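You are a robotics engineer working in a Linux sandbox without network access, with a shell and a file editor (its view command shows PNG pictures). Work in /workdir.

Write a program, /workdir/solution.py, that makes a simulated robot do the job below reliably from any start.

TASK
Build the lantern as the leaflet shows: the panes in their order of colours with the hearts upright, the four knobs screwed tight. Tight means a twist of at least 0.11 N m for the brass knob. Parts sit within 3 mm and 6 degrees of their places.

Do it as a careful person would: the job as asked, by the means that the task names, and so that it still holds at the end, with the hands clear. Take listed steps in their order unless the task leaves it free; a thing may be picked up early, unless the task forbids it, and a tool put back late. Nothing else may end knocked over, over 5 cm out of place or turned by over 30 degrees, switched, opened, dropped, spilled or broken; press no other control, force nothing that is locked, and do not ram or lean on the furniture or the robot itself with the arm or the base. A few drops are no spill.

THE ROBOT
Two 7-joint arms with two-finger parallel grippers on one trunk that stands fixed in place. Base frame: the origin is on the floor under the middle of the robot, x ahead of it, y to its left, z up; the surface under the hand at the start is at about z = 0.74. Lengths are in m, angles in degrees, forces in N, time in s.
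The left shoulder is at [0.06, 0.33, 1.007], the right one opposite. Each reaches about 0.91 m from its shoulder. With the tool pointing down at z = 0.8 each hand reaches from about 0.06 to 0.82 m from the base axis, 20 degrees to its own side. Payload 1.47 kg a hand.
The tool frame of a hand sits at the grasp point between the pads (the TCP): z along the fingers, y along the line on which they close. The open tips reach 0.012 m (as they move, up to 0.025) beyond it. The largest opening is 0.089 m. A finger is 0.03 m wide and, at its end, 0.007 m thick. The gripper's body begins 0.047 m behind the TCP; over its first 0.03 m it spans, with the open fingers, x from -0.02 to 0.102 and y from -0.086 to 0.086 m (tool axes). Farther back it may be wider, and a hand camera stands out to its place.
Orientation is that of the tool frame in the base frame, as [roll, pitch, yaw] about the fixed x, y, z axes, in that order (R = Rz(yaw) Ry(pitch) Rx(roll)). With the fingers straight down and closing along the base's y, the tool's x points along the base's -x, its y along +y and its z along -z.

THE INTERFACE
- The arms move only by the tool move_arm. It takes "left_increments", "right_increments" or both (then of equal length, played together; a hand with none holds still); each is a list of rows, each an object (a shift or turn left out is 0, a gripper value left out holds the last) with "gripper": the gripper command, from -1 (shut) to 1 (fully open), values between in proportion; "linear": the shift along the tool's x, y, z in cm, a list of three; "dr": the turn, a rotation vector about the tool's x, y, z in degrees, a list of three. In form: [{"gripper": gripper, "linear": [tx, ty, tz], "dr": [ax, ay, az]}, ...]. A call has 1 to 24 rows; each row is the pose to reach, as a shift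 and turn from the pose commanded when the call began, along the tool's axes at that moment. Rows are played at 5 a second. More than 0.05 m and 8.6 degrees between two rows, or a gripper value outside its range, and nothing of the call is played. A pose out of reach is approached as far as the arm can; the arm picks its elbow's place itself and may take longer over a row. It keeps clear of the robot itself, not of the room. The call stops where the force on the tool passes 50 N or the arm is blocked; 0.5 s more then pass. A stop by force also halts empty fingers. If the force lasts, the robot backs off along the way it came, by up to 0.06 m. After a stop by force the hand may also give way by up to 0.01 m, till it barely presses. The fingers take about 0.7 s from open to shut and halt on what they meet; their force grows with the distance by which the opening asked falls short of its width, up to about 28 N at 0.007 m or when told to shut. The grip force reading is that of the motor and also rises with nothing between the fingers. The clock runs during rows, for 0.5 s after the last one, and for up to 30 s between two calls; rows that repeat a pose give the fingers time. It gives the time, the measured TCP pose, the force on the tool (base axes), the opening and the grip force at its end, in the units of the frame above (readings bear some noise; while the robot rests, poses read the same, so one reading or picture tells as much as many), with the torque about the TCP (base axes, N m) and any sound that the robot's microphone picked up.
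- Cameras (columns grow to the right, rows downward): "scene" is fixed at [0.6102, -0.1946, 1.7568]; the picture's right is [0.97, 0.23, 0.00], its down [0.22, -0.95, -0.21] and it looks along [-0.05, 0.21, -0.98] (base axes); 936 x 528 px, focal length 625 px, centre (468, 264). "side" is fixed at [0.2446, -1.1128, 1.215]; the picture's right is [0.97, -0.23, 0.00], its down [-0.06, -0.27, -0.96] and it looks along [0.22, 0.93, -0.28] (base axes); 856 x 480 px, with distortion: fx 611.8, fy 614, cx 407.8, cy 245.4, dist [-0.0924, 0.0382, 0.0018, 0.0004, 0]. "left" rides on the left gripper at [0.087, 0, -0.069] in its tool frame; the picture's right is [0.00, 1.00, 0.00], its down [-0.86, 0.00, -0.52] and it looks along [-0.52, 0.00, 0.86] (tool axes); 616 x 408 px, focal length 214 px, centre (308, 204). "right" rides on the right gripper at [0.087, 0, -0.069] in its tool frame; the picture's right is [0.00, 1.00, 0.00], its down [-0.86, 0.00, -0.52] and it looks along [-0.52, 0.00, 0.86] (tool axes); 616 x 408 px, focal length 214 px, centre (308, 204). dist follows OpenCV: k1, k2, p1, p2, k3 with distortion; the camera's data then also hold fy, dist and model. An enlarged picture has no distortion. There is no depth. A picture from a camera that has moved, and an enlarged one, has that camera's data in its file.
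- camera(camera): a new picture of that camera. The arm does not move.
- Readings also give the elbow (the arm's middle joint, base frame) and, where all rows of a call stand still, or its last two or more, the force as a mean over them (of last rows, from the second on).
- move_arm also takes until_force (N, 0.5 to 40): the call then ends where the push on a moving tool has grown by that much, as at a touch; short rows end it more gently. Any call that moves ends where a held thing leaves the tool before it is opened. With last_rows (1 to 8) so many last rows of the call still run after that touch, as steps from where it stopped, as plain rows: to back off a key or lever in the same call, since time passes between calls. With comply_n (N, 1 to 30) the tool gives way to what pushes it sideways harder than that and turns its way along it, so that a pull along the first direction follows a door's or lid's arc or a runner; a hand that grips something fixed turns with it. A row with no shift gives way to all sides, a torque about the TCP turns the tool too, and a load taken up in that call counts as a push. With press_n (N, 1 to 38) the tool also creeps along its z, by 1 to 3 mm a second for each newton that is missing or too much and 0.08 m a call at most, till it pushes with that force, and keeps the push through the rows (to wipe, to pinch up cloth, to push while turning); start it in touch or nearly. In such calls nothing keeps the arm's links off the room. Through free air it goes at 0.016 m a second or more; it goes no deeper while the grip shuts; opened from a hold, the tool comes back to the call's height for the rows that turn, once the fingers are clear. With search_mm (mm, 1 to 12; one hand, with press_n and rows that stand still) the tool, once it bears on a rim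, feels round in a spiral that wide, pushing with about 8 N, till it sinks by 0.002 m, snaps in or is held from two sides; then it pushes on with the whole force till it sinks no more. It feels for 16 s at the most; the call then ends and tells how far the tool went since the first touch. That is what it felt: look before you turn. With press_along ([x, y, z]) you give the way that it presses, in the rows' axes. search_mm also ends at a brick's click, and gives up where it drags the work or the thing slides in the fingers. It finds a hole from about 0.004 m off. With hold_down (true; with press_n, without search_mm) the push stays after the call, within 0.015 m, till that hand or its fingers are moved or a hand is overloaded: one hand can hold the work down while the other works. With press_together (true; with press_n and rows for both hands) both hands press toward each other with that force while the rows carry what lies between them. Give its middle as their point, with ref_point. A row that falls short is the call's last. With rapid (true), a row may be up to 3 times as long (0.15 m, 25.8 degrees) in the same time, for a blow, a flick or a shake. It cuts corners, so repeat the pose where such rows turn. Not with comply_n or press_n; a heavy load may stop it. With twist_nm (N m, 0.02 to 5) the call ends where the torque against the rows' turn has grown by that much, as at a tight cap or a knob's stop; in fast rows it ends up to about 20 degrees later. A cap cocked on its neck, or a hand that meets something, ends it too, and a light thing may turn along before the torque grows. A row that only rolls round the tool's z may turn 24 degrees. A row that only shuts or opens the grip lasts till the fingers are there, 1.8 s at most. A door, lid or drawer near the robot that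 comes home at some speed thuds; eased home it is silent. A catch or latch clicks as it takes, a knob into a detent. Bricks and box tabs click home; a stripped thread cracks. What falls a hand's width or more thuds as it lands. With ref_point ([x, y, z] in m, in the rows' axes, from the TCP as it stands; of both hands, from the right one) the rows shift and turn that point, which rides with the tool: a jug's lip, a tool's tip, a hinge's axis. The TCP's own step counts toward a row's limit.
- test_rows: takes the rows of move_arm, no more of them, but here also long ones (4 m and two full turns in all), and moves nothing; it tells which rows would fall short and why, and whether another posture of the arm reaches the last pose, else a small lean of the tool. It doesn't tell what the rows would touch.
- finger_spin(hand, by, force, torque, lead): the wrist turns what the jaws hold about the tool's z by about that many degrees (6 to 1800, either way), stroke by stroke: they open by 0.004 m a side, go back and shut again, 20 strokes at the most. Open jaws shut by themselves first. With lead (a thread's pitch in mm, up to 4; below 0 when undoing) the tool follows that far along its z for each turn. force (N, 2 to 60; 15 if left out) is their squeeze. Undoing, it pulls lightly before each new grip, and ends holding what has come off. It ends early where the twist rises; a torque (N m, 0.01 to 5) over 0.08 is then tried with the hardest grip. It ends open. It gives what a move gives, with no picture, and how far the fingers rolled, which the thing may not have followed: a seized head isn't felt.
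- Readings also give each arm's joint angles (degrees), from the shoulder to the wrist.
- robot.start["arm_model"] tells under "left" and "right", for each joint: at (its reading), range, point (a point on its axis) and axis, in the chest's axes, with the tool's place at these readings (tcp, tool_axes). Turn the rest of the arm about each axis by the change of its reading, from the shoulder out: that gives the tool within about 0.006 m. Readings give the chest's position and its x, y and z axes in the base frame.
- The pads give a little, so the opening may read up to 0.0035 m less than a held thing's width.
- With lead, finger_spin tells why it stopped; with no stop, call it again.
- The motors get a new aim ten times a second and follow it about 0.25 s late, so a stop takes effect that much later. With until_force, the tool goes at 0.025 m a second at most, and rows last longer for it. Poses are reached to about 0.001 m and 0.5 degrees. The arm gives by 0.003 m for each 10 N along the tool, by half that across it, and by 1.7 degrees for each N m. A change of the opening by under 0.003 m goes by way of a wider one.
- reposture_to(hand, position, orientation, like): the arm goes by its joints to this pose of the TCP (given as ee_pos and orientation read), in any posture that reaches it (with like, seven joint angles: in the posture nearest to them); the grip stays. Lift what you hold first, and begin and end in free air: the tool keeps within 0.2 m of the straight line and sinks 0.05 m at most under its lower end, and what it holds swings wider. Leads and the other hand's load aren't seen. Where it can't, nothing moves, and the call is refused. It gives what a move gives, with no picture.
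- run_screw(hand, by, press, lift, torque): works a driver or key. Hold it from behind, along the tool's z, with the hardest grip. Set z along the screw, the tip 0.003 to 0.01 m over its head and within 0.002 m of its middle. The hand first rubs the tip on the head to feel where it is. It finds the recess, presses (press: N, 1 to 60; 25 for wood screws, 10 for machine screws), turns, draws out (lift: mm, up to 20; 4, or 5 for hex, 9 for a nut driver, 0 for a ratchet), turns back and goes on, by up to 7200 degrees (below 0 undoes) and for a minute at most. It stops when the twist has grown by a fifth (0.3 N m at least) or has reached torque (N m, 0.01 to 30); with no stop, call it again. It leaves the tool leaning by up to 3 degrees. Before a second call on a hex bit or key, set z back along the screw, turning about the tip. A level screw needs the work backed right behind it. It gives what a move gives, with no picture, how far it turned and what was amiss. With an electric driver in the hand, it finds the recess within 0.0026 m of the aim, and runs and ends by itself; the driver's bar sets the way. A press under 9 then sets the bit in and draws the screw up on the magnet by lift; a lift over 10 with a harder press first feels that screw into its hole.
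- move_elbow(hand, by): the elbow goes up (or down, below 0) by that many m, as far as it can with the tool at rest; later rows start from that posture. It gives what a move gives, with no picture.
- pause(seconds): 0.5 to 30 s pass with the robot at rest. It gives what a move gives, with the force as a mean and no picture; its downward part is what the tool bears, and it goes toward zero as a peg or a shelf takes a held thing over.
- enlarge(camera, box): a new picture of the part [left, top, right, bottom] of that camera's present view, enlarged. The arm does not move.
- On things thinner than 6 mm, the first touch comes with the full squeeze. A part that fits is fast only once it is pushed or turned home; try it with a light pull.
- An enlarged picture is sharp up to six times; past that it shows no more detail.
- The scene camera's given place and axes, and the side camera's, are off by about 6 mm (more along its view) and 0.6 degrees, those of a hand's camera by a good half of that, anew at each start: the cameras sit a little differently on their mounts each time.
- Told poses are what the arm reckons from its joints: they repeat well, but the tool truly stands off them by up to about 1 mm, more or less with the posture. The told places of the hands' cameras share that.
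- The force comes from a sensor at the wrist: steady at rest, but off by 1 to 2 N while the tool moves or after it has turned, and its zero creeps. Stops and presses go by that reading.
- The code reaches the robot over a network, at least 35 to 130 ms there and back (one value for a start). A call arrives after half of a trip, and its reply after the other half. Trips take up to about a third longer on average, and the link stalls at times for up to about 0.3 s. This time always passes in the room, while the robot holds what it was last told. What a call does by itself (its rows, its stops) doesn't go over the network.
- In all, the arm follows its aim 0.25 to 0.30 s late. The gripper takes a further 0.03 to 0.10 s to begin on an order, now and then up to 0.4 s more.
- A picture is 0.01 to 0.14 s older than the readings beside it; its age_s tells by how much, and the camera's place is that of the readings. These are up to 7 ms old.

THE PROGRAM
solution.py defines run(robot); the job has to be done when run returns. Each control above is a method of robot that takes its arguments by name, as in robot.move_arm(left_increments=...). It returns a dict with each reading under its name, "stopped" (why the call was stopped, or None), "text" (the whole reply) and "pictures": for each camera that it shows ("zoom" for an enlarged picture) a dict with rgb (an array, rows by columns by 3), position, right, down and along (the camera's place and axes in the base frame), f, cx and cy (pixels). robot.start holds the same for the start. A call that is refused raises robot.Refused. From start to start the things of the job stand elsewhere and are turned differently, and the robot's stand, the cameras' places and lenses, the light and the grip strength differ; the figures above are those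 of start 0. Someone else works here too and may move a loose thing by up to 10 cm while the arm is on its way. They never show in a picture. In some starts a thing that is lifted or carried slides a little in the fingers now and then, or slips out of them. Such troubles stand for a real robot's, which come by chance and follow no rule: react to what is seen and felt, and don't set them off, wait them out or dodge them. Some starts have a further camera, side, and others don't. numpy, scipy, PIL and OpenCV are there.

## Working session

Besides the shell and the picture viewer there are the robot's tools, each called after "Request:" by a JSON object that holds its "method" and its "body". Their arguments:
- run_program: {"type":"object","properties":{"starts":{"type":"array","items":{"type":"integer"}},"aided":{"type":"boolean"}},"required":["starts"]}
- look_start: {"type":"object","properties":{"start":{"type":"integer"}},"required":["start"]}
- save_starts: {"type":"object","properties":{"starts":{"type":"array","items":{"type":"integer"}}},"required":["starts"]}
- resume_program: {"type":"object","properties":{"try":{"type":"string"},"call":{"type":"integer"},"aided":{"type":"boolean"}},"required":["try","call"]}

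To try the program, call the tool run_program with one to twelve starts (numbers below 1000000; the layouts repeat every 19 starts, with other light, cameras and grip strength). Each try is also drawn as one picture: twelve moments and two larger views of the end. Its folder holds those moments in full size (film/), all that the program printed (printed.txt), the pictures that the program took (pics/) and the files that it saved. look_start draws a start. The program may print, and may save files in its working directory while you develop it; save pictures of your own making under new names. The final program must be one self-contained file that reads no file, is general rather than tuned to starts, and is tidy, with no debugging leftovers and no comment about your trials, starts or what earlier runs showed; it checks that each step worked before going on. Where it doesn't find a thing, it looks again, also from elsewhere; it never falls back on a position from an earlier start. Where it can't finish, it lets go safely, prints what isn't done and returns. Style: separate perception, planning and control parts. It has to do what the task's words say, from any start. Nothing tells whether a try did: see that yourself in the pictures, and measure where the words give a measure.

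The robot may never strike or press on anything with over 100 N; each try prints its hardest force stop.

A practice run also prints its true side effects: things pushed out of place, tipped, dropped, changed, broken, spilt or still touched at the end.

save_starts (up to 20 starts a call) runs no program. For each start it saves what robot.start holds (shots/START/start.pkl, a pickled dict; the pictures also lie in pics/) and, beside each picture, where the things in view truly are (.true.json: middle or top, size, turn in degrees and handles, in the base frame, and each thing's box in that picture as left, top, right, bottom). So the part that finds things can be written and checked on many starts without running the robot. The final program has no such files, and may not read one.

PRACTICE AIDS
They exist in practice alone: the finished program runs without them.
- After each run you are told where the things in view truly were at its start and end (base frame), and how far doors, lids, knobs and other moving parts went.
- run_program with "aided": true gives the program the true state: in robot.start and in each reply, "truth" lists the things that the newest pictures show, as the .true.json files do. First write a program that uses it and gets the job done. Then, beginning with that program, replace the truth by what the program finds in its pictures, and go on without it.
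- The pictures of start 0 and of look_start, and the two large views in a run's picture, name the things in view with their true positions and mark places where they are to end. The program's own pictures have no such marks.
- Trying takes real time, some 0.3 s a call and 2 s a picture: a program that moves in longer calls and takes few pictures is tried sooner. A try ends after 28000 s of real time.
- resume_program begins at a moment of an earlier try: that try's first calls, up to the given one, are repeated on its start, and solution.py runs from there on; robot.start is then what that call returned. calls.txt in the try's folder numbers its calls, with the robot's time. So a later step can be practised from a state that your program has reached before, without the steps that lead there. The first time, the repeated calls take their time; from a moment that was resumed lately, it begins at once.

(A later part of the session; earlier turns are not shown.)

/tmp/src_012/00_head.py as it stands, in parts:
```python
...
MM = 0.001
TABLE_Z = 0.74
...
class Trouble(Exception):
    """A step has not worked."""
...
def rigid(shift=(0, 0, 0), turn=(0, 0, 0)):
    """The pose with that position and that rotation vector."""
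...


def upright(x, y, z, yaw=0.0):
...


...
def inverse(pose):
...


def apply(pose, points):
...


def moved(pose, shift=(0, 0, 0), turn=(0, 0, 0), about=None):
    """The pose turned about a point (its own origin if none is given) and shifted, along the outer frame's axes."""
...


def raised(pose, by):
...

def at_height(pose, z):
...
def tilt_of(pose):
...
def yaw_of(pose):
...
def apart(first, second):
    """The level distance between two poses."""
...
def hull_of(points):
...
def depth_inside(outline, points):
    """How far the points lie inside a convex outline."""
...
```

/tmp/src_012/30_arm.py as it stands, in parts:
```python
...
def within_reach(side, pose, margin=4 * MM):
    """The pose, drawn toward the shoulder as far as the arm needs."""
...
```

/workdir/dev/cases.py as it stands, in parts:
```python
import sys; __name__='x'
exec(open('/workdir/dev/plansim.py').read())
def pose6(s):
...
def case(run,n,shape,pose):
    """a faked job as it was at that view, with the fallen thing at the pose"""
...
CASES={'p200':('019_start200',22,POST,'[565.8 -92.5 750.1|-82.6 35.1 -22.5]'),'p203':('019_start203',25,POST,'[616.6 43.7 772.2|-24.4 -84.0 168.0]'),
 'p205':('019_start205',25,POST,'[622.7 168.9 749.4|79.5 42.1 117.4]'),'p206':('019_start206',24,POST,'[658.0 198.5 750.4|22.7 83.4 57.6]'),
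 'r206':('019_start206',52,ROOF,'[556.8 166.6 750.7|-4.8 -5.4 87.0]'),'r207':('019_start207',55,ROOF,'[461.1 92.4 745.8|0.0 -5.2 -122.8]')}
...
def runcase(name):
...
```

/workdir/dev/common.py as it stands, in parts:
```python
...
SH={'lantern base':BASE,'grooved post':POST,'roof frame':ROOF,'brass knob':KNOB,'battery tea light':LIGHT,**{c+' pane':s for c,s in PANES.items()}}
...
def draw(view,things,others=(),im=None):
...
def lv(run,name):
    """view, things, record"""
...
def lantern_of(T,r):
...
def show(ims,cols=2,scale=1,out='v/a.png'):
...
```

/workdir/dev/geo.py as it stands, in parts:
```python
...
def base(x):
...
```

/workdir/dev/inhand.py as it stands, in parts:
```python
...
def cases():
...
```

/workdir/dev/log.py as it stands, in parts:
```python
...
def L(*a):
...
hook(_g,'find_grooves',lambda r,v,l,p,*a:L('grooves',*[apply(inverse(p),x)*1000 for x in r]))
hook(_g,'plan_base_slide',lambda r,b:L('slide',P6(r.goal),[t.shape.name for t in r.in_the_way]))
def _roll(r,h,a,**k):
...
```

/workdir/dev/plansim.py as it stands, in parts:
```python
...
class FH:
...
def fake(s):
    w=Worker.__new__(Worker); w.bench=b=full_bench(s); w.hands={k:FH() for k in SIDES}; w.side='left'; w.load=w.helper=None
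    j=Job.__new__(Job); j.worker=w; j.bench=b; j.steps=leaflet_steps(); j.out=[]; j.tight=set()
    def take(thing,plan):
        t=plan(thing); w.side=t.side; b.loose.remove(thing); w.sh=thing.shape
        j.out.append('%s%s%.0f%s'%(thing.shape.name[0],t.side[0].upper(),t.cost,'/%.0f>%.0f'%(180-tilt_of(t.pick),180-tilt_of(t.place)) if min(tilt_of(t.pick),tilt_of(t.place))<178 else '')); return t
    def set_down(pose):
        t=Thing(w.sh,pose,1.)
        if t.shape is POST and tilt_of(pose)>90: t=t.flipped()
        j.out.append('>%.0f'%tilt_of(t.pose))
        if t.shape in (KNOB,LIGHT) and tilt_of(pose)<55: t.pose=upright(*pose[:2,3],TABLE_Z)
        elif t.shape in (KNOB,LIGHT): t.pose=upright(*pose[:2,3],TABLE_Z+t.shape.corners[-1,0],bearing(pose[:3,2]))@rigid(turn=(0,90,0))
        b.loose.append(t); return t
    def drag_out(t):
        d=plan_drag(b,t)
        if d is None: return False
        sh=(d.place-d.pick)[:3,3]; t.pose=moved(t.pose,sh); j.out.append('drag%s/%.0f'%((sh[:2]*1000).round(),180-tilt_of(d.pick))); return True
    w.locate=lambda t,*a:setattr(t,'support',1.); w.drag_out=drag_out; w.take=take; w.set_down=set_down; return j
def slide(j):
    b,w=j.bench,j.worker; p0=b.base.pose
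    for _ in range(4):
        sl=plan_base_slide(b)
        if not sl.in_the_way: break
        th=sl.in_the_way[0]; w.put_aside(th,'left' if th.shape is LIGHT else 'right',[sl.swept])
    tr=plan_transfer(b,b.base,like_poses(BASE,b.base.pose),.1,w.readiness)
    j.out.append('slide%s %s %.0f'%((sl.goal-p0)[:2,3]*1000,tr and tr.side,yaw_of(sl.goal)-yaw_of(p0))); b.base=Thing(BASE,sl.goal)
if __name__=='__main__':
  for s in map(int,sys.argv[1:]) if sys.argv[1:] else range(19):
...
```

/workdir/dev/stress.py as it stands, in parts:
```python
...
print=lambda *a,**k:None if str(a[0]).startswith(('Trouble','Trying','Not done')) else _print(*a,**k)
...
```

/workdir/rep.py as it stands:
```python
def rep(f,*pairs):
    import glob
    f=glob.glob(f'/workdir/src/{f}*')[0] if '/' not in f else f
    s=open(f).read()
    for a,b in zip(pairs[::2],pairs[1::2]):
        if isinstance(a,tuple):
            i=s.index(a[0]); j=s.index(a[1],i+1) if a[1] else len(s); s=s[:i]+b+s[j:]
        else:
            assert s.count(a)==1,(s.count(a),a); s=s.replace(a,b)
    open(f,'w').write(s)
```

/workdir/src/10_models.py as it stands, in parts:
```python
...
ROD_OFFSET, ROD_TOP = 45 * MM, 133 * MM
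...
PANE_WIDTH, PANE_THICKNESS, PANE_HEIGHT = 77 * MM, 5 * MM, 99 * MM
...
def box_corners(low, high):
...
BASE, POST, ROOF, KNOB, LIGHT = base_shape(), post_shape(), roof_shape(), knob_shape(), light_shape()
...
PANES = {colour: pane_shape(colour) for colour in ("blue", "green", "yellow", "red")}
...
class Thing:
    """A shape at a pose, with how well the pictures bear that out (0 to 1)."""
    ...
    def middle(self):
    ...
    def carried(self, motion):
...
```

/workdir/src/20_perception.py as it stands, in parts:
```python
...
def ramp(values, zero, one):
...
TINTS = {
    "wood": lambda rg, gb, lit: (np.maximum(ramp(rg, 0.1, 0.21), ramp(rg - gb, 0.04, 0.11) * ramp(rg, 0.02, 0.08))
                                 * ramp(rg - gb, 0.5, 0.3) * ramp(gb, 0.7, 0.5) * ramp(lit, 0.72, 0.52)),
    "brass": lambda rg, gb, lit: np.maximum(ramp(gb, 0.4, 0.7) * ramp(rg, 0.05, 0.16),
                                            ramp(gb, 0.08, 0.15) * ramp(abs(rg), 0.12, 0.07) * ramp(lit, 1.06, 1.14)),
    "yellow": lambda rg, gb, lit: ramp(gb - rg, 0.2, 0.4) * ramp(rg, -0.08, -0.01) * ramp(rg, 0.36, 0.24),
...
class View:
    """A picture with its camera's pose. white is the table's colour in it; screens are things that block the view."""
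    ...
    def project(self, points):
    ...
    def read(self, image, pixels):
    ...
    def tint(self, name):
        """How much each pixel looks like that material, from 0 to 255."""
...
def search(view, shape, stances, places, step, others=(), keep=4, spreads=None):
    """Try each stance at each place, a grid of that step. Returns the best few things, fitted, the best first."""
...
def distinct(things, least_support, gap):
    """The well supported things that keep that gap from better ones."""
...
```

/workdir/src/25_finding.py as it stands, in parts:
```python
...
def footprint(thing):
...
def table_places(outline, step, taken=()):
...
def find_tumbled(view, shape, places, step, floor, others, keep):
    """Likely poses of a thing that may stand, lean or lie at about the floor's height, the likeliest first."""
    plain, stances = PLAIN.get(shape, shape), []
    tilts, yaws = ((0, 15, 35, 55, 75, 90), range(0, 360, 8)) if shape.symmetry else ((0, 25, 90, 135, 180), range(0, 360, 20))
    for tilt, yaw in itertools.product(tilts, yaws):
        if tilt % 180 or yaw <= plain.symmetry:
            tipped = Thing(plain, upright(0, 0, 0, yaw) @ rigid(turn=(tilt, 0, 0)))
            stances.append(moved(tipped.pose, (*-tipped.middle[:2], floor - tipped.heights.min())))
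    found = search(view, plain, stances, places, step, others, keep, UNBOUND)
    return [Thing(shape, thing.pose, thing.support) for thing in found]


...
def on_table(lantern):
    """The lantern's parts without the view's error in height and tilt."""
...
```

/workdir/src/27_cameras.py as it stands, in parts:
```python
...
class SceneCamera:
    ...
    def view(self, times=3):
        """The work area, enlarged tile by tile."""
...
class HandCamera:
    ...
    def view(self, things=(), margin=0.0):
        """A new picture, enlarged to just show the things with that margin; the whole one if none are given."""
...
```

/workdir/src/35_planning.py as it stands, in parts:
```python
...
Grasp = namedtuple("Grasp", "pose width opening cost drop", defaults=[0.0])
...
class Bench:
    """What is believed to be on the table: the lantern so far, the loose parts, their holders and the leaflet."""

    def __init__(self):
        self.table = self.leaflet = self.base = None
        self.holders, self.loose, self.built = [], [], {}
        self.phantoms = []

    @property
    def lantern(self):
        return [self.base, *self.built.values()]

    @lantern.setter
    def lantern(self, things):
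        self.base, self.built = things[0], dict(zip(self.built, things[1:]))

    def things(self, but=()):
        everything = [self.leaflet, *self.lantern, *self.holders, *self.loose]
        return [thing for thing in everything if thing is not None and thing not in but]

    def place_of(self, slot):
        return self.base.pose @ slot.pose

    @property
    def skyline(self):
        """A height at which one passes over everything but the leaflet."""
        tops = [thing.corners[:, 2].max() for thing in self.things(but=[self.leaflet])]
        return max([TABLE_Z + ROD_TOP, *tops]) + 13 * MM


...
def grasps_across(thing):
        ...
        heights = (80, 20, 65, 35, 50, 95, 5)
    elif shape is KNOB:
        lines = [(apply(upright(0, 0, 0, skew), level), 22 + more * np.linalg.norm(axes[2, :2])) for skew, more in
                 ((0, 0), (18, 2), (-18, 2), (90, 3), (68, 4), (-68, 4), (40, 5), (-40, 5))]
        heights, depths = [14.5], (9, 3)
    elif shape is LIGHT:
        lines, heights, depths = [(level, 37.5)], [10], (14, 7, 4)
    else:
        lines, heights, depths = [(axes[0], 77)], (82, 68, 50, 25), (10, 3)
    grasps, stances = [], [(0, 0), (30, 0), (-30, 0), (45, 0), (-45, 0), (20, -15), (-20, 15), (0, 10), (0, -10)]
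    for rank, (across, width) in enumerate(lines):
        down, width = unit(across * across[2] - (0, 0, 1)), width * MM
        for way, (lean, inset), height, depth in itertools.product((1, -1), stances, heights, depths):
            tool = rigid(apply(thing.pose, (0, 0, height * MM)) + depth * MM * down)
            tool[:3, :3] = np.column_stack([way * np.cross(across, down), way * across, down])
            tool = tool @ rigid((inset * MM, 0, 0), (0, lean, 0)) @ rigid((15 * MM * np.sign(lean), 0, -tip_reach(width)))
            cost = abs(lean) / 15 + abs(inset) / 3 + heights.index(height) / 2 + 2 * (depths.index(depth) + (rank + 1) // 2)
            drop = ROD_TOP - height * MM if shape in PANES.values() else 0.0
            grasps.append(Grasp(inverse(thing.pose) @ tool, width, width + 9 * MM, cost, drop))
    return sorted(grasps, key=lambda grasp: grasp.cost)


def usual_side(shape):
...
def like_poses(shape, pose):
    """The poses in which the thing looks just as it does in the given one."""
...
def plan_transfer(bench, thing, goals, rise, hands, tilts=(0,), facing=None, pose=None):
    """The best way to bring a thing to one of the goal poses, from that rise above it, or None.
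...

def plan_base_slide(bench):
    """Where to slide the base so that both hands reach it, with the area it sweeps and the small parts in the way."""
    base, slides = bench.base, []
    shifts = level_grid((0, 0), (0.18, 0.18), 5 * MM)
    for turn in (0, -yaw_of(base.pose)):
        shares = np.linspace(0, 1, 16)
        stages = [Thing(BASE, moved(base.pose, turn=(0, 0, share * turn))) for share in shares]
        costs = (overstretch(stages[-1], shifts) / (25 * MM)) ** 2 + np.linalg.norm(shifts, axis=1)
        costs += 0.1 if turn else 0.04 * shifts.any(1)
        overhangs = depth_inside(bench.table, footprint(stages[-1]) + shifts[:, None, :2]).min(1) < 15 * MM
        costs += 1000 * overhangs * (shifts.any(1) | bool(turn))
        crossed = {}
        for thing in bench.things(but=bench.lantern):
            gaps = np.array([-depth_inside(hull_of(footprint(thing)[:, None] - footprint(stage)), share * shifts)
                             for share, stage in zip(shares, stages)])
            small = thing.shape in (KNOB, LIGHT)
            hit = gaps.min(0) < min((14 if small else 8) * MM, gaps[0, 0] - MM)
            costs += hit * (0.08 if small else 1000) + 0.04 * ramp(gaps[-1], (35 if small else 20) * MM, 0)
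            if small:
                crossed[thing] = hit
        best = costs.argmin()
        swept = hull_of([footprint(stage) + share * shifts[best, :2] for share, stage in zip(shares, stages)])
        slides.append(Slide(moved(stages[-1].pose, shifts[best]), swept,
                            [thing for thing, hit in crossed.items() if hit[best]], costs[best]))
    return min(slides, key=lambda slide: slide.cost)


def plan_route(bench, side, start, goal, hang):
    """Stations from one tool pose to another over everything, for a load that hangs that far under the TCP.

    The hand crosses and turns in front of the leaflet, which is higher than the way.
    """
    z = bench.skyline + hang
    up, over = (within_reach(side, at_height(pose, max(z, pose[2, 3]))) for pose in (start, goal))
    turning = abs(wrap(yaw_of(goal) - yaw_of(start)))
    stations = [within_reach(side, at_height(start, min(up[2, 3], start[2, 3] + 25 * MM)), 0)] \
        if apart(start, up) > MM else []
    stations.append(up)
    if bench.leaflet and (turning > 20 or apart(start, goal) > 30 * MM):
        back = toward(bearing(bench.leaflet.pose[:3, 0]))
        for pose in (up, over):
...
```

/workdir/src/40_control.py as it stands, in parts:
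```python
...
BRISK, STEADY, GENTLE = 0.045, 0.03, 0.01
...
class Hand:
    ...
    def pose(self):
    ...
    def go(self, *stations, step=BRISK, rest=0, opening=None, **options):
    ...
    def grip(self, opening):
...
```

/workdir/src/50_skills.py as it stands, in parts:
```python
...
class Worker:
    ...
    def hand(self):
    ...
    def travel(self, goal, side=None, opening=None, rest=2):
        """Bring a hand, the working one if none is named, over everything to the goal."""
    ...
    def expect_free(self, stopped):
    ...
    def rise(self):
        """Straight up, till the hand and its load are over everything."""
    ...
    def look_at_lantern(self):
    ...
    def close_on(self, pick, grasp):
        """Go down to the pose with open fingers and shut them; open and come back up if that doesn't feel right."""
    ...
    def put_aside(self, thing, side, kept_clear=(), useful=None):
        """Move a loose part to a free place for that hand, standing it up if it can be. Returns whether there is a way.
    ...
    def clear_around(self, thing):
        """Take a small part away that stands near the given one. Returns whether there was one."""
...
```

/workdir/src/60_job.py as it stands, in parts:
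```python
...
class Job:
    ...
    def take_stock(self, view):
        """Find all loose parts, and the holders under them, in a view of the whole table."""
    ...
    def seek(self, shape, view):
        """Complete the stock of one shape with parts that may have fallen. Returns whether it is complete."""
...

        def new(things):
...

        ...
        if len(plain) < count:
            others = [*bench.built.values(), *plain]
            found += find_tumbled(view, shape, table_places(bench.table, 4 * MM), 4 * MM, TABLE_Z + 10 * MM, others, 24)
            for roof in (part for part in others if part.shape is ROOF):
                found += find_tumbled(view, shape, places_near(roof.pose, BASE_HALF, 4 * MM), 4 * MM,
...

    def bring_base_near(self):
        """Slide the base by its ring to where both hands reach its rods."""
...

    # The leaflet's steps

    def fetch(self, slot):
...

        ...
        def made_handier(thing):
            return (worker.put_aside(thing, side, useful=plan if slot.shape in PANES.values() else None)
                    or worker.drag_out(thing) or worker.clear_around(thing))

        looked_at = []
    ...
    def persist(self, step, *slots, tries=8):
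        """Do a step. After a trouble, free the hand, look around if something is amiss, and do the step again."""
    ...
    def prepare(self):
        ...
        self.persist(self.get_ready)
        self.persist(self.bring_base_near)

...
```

View /workdir/v/a.png

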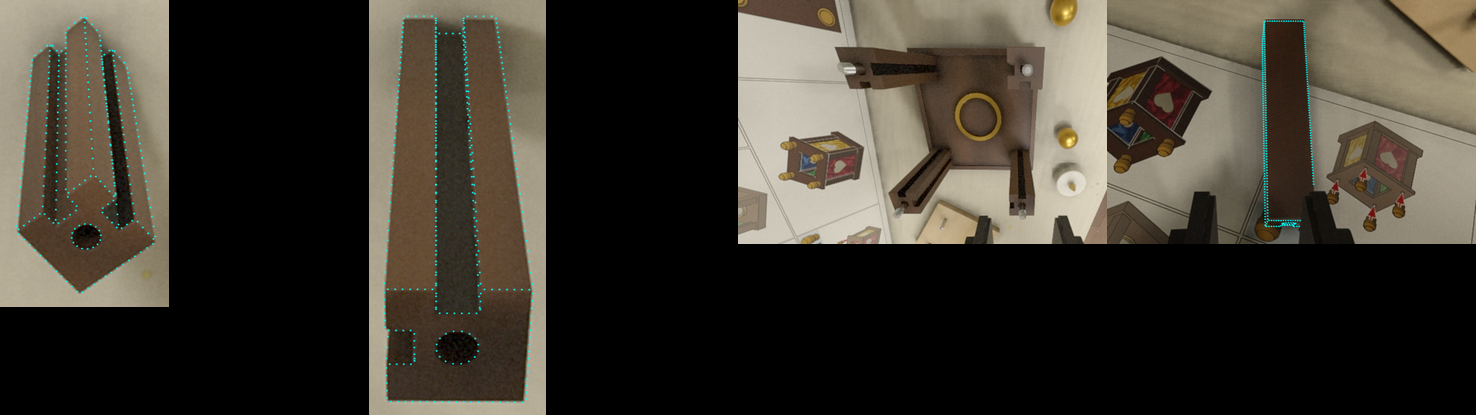

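```bash
cd /workdir; grep -E "stock|seek" runs/021_start214/log.txt | tail -4 | cut -c1-200; python3 - <<'P'
exec(open('/workdir/dev/cases.py').read())
R='021_start214'; v,T,r=lv(R,42); print([(x['centre'],x['yaw'],x['tilt']) for x in r['truth'] if 'post' in x['name']])
Ln=lantern_of(T,r); t0=time.time()
F=find_tumbled(v,POST,table_places(r['table'],4*MM),4*MM,TABLE_Z+.01,Ln[1:]+[t for t in T if t.shape is POST and t.stands and t not in Ln and abs(t.pose[1,3]-.09)<.01],24); print(time.time()-t0)
for f in F[:12]: print(f.middle*1000,round(tilt_of(f.pose)),round(f.support,2))
px=v.project(np.array([.6,.08,.78])).astype(int); im=draw(v,[]); 
for f in F[:24]: im=draw(v,[f],im=im)
sl=np.s_[max(px[1]-250,0):px[1]+250,max(px[0]-250,0):px[0]+350]
show([v.rgb[sl],im[sl]],2,1)
P
```

```text
 530 #238 stock roof  676 351 0.99; post 626 90 0.99; blue  703 -162 0.75; green 616 -183 0.78; yello 572 -193 0.81; red p 660 -173 0.79; knob 529 119 1.00; knob 516 -149 1.00; knob 521 -271 1.00; kno
 530 #238 seek True v038 post [626.0 90.5 752.0|-0.0 0.0 34.6] 0.99 post [581.8 -63.0 749.8|-0.2 -1.4 1.8] 0.00
 617 #273 stock roof  676 351 0.99; post 626 90 0.99; blue  703 -162 0.77; green 616 -183 0.78; yello 572 -193 0.81; red p 660 -173 0.78; knob 522 -271 1.00; knob 516 -149 1.00; knob 529 119 0.97; kno
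 617 #273 seek True v042 post [626.0 90.5 752.0|-0.0 0.0 34.6] 0.99 post [493.4 -68.9 757.0|-0.9 57.1 90.7] 0.00
[([0.597, 0.129, 0.814], -20.0, 14), ([0.626, 0.09, 0.802], 34.0, 0), ([0.595, 0.028, 0.808], -179.0, 0), ([0.596, -0.062, 0.808], 90.0, 0)]
32.827332973480225
[589.66 -62.62 800.6 ] 12 0.81
[643.86 439.46 802.05] 21 0.73
[539.33 -68.24 765.89] 82 0.72
[583.48  27.64 800.66] 16 0.71
[587.17 -62.62 800.07] 16 0.7
[535.4  -68.24 784.14] 57 0.68
[576.13 439.6  800.31] 15 0.66
[580.66 -62.88 799.35] 1 0.66
[769.43  35.31 796.49] 34 0.65
[749.91  24.08 801.82] 20 0.62
[765.51  28.31 797.72] 37 0.62
[767.84  53.98 796.64] 35 0.61
```

View /workdir/v/a.png

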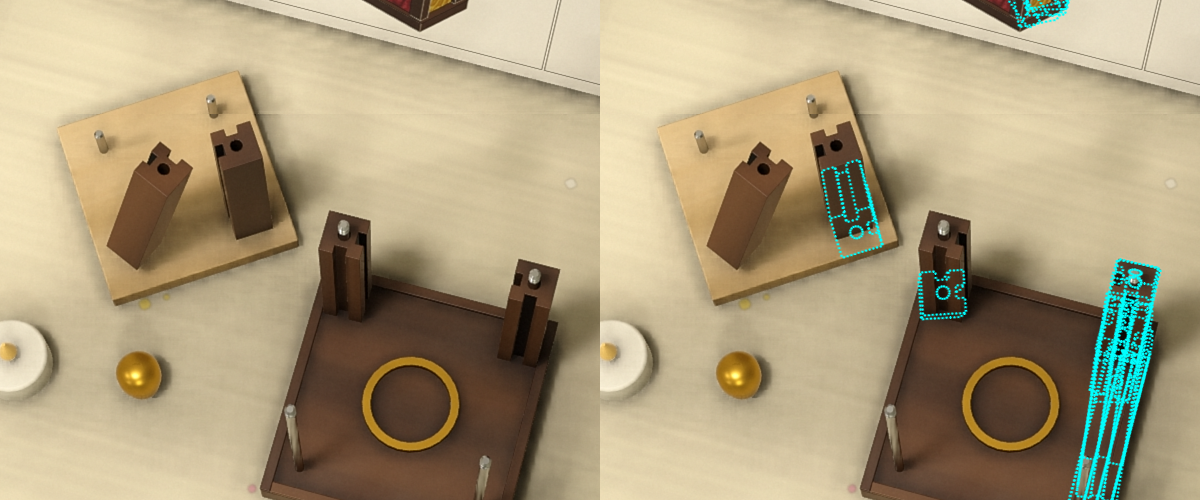

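```bash
cd /workdir; python3 - <<'P'
from rep import rep
rep('20','''    @property
    def eye(self):''','''    def without(self, things, table):
        """The same picture, blind to the colours of those things and of what lies around the table's outline."""
        mask = np.zeros(self.rgb.shape[:2], np.uint8)
        places = table_places(table, 10 * MM) + (0, 0, TABLE_Z)
        pixels = np.clip(self.project(places[depth_inside(table, places) > 0]), -self.size, 2 * self.size)
        cv2.fillConvexPoly(mask, hull_of(pixels).astype(np.int32), 1)
        for thing in things:
            for low, high in thing.shape.bulk:
                pixels = self.project(apply(thing.pose, box_corners(low - 2 * MM, high + 2 * MM)))
                cv2.fillConvexPoly(mask, hull_of(pixels).astype(np.int32), 0)
        cache = {"tints": {name: self.tint(name) * mask for name in TINTS}, "soft": self.soft, "edges": self.edges}
        return View(self.picture, self.pose, self.white, self.screens, cache)

    @property
    def eye(self):''')
rep('25',
('    tilts, yaws = ((0, 15, 35','    found = search(view, plain'),'''    tilts = (0, 15, 35, 55, 75, 90) if shape.symmetry else (0, 25, 90, 135, 180)
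    for tilt, roll in itertools.product(tilts, (0, 45) if shape is POST else (0, 90)[:1 + (shape in PANES.values())]):
        tipping = rigid(turn=(tilt, 0, 0)) @ rigid(turn=(0, 0, roll) if shape is POST else (0, roll, 0))
        for yaw in range(0, 360 if tilt % 180 else plain.symmetry + 1, 8 if shape.symmetry else 20):
            if tilt < 60 or not roll:
                tipped = Thing(plain, upright(0, 0, 0, yaw) @ tipping)
                stances.append(moved(tipped.pose, (*-tipped.middle[:2], floor - tipped.heights.min())))
''')
rep('35','''        lines, heights, depths = [(axes[0], 77)], (82, 68, 50, 25), (10, 3)
''','''        lines = [(axis, width) for axis, width in ((axes[1], 5), (axes[0], 77)) if abs(axis[2]) < 0.87]
        heights, depths = (82, 68, 50, 25), (10, 3)
''',
'''            drop = ROD_TOP - height * MM if shape in PANES.values() else 0.0
            grasps.append(Grasp(inverse(thing.pose) @ tool, width, width + 9 * MM, cost, drop))''',
'''            drop = ROD_TOP - height * MM if width == PANE_WIDTH else 0.0
            grasps.append(Grasp(inverse(thing.pose) @ tool, width, max(width + 9 * MM, 20 * MM), cost, drop))''',
'''def plan_base_slide(bench):
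    """Where to slide the base so that both hands reach it, with the area it sweeps and the small parts in the way."""''',
'''def plan_base_slide(bench, shunned=None):
    """Where to slide the base, with the area it sweeps and the small parts in the way.

    Both hands have to reach it there, and it should leave room around the shunned part.
    """''',
'''            small = thing.shape in (KNOB, LIGHT)
''','''            small = thing.shape in (KNOB, LIGHT) and thing is not shunned
''',
'''            if small:
                crossed''','''            costs += (thing is shunned) * ramp(gaps[-1], 80 * MM, 0)
            if small:
                crossed''')
rep('60',
('''            others = [*bench.built.values(), *plain]
''','''            for roof in (part'''),'''            others, places = [*bench.built.values(), *plain], table_places(bench.table, 4 * MM)
            for picture in (view.without([*bench.things(but=bench.holders), *plain], bench.table), view):
                tumbled = new(find_tumbled(picture, shape, places, 4 * MM, TABLE_Z + 10 * MM, others, 24))
                found += tumbled
                if len(distinct(plain + tumbled, 0.8, 40 * MM)) >= count:
                    break
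''',
('    def bring_base_near','    # The leaflet'),'''    def slide_lantern(self, shunned=None):
        """Slide the lantern to where both hands reach it, away from the shunned part. Returns whether it was moved."""
        worker, bench = self.worker, self.bench
        for _ in range(4):
            slide = plan_base_slide(bench, shunned)
            if np.allclose(slide.goal, bench.base.pose, atol=12 * MM if shunned else 0):
                return False
            if not slide.in_the_way:
                break
            thing = slide.in_the_way[0]
            if not worker.put_aside(thing, usual_side(thing.shape), [slide.swept]):
                raise Trouble(f"the {thing.shape.name} can't be moved out of the base's way")
        transfer = plan_lantern_grasp(bench, worker.readiness)
        if transfer is None:
            return False
        over = within_reach(transfer.side, at_height(transfer.pick, bench.skyline + 25 * MM))
        worker.travel(over, transfer.side, transfer.grasp.opening)
        hold = inverse(bench.base.pose) @ transfer.pick
        worker.look_at_lantern()
        worker.expect_free(worker.hand.go(raised(bench.base.pose @ hold, 20 * MM), step=STEADY))
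        worker.close_on(bench.base.pose @ hold, transfer.grasp)
        worker.hand.go(slide.goal @ hold, step=5 * MM, until_force=8)
        motion = worker.hand.aim @ inverse(bench.base.pose @ hold)
        bench.lantern = on_table([part.carried(motion) for part in bench.lantern])
        worker.hand.grip(transfer.grasp.opening)
        worker.rise()
        worker.look_at_lantern()
        if apart(bench.base.pose, slide.goal) > 10 * MM:
            raise Trouble("the base didn't slide all the way")
        return True

''',
'''or worker.drag_out(thing) or worker.clear_around(thing))''','''or worker.drag_out(thing) or worker.clear_around(thing)
                    or depth_inside(footprint(bench.base), thing.middle) < 0 and self.slide_lantern(thing))''',
'self.persist(self.bring_base_near)','self.persist(self.slide_lantern)')
rep('35','''def plan_route(''','''def plan_lantern_grasp(bench, hands):
    """How to hold the lantern for sliding it: by its roof frame, by a post, or by the ring while that is empty."""
    shapes = [part.shape for part in bench.lantern]
    handle = ROOF if ROOF in shapes else POST if LIGHT in shapes else BASE
    without_base = Bench()
    without_base.loose = bench.things(but=[bench.base])
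    transfers = [plan_transfer(without_base, part, like_poses(handle, part.pose), 0.1 * (handle is BASE), hands)
                 for part in bench.lantern if part.shape is handle]
    return min(filter(None, transfers), key=lambda transfer: transfer.cost, default=None)


def plan_route(''')
rep('dev/log.py',"lambda r,b:L('slide'","lambda r,b,*a:L('slide'")
rep('dev/plansim.py',"w.locate=lambda","j.slide_lantern=lambda t:slide(j,t); w.locate=lambda",
("def slide(j):","if __name__"),'''def slide(j,sh=None):
    b,w=j.bench,j.worker; p0=b.base.pose
    for _ in range(4):
        sl=plan_base_slide(b,sh)
        if np.allclose(sl.goal,b.base.pose,atol=.012 if sh else 0): return False
        if not sl.in_the_way: break
        th=sl.in_the_way[0]; w.put_aside(th,'left' if th.shape is LIGHT else 'right',[sl.swept])
    tr=plan_lantern_grasp(b,w.readiness)
    j.out.append('slide%s %s %.0f'%((sl.goal-p0)[:2,3]*1000,tr and tr.side,yaw_of(sl.goal)-yaw_of(p0))); m=sl.goal@inverse(p0)
    if tr: b.lantern=[t.carried(m) for t in b.lantern]
    return bool(tr)
''')
P
cat >> dev/cases.py <<'P'
def reseek(run,n,shape):
    v,T,r=lv(run,n); j,q=case(run,n,shape,np.eye(4)); t0=time.time(); j.take_stock(v); t1=time.time(); ok=j.seek(shape,v)
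    print(run,n,ok,[((t.middle*1000).round(),round(tilt_of(t.pose))) for t in j.bench.loose if t.shape is shape and not t.support],'true',[(x['centre'],x['tilt']) for x in r['truth'] or [] if SH.get(x['name']) is shape and (x['tilt'] or x['centre'][0]>.84)],'%.0f+%.0fs'%(t1-t0,time.time()-t1),flush=True)
P
cat > /tmp/a.py <<'P'
exec(open('/workdir/dev/cases.py').read())
reseek('021_start214',42,POST); reseek('021_start212',51,POST); reseek('019_start203',26,POST); reseek('019_start206',70,KNOB); reseek('019_start207',89,KNOB); reseek('021_start213',95,PANES['green'])
P
cat > /tmp/b.py <<'P'
exec(open('/workdir/dev/cases.py').read())
import re
l=[x for x in open('runs/021_start212/log.txt') if 'plan_drag' in x][-1]; CASES['p212']=('021_start212',53,POST,re.search(r'\[.*?\]',l).group(0)); runcase('p212')
P
(python3 /tmp/a.py > /tmp/k.txt 2>&1 &  (python3 /tmp/b.py; python3 dev/mc.py pane 14 1) > /tmp/p.txt 2>&1; wait); cut -c1-200 /tmp/k.txt /tmp/p.txt
```

```text
021_start214 42 True [(array([598., 130., 808.]), 14)] true [([0.597, 0.129, 0.814], 14)] 10+10s
021_start212 51 True [(array([665., -27., 748.]), 92)] true [([0.663, -0.026, 0.75], 90)] 10+10s
019_start203 26 True [(array([ 527., -113.,  801.]), 15)] true [([0.569, 0.057, 0.773], 92)] 7+9s
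019_start206 70 True [(array([ 501., -217.,  763.]), 169)] true [([0.847, -0.361, 0.753], 0)] 6+4s
019_start207 89 True [] true [([0.456, -0.268, 0.753], 180)] 3+0s
021_start213 95 True [(array([581.,   1., 774.]), 89)] true [([0.568, 0.017, 0.795], 53)] 6+16s
p212 kL3/10>10 >0 slide[-65.   0.] left 0 pL10/45>48 >0 pL5/45>45 >0 pL2 | ok 6s
8 yellow pane [ 433. -119.] ax 104 pane rack 32 slide[40. 55.] left 0 yR8/30>60 ok 2s
14 blue pane [636. -73.] ax -172 leaflet 2 bR12 >90 bR6/30>60 ok 1s
2 blue pane [ 702. -200.] ax -108 leaflet 8 bR9/30>60 ok 0s
6 green pane [472. -94.] ax 105 pane rack 3 gL10/30>60 ok 0s
1 green pane [644. -21.] ax -7 leaflet 32 kR3 >0 kR8 >0 drag[  0. -60.]/0 slide[-40.  45.] right 0 drag[-19.  23.]/0 FAIL no hand can bring the green pane to its place 9s
3 green pane [ 520. -253.] ax 28 pane rack 27 drag[-59. -10.]/0 gR13/30>60 ok 1s
4 blue pane [ 719. -227.] ax -82 pane rack 4 bR8/30>60 ok 0s
7 red pane [629.  -7.] ax 35 leaflet 10 rL10/30>60 ok 0s
13 yellow pane [421. -79.] ax 61 pane rack 17 yL11/30>60 ok 0s
9 blue pane [ 631. -215.] ax -121 knob 1 bR9/30>60 ok 0s
5 green pane [637. -40.] ax 99 leaflet 45 drag[10. 28.]/0 slide[-70.  40.] left 0 drag[-30.   0.]/0 gL10/30>60 ok 3s
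17 green pane [432.  64.] ax 145 base 22 gL7/30>60 ok 0s
10 red pane [394.  87.] ax 59 base 23 rL10/30>60 ok 0s
4 blue pane [ 732. -239.] ax 142 leaflet 13 bR6 >90 bR8/30>60 ok 1s
13 of 14
```

```bash
cd /workdir && ls && cat build.sh && wc -l src/* && cat /tmp/a.py
```

```text
build.sh
dev
mkresume.py
mont.py
pics
rep.py
runs
shots
solution.py
src
start0
v
#!/bin/bash
cd /workdir
python3 - "$@" <<'P'
import sys,glob
parts=[open(f).read().strip('\n') for f in sorted(glob.glob('src/*.py'))+sys.argv[1:]]
open('solution.py','w').write('\n\n\n'.join(parts)+'\n')
P
python3 -m py_compile solution.py; rm -rf __pycache__
   116 src/00_head.py
   234 src/10_models.py
   389 src/20_perception.py
   279 src/25_finding.py
    64 src/27_cameras.py
    58 src/30_arm.py
   401 src/35_planning.py
   178 src/40_control.py
   357 src/50_skills.py
   145 src/55_fitting.py
   404 src/60_job.py
  2625 total
exec(open('/workdir/dev/cases.py').read())
reseek('021_start214',42,POST); reseek('021_start212',51,POST); reseek('019_start203',26,POST); reseek('019_start206',70,KNOB); reseek('019_start207',89,KNOB); reseek('021_start213',95,PANES['green'])
```

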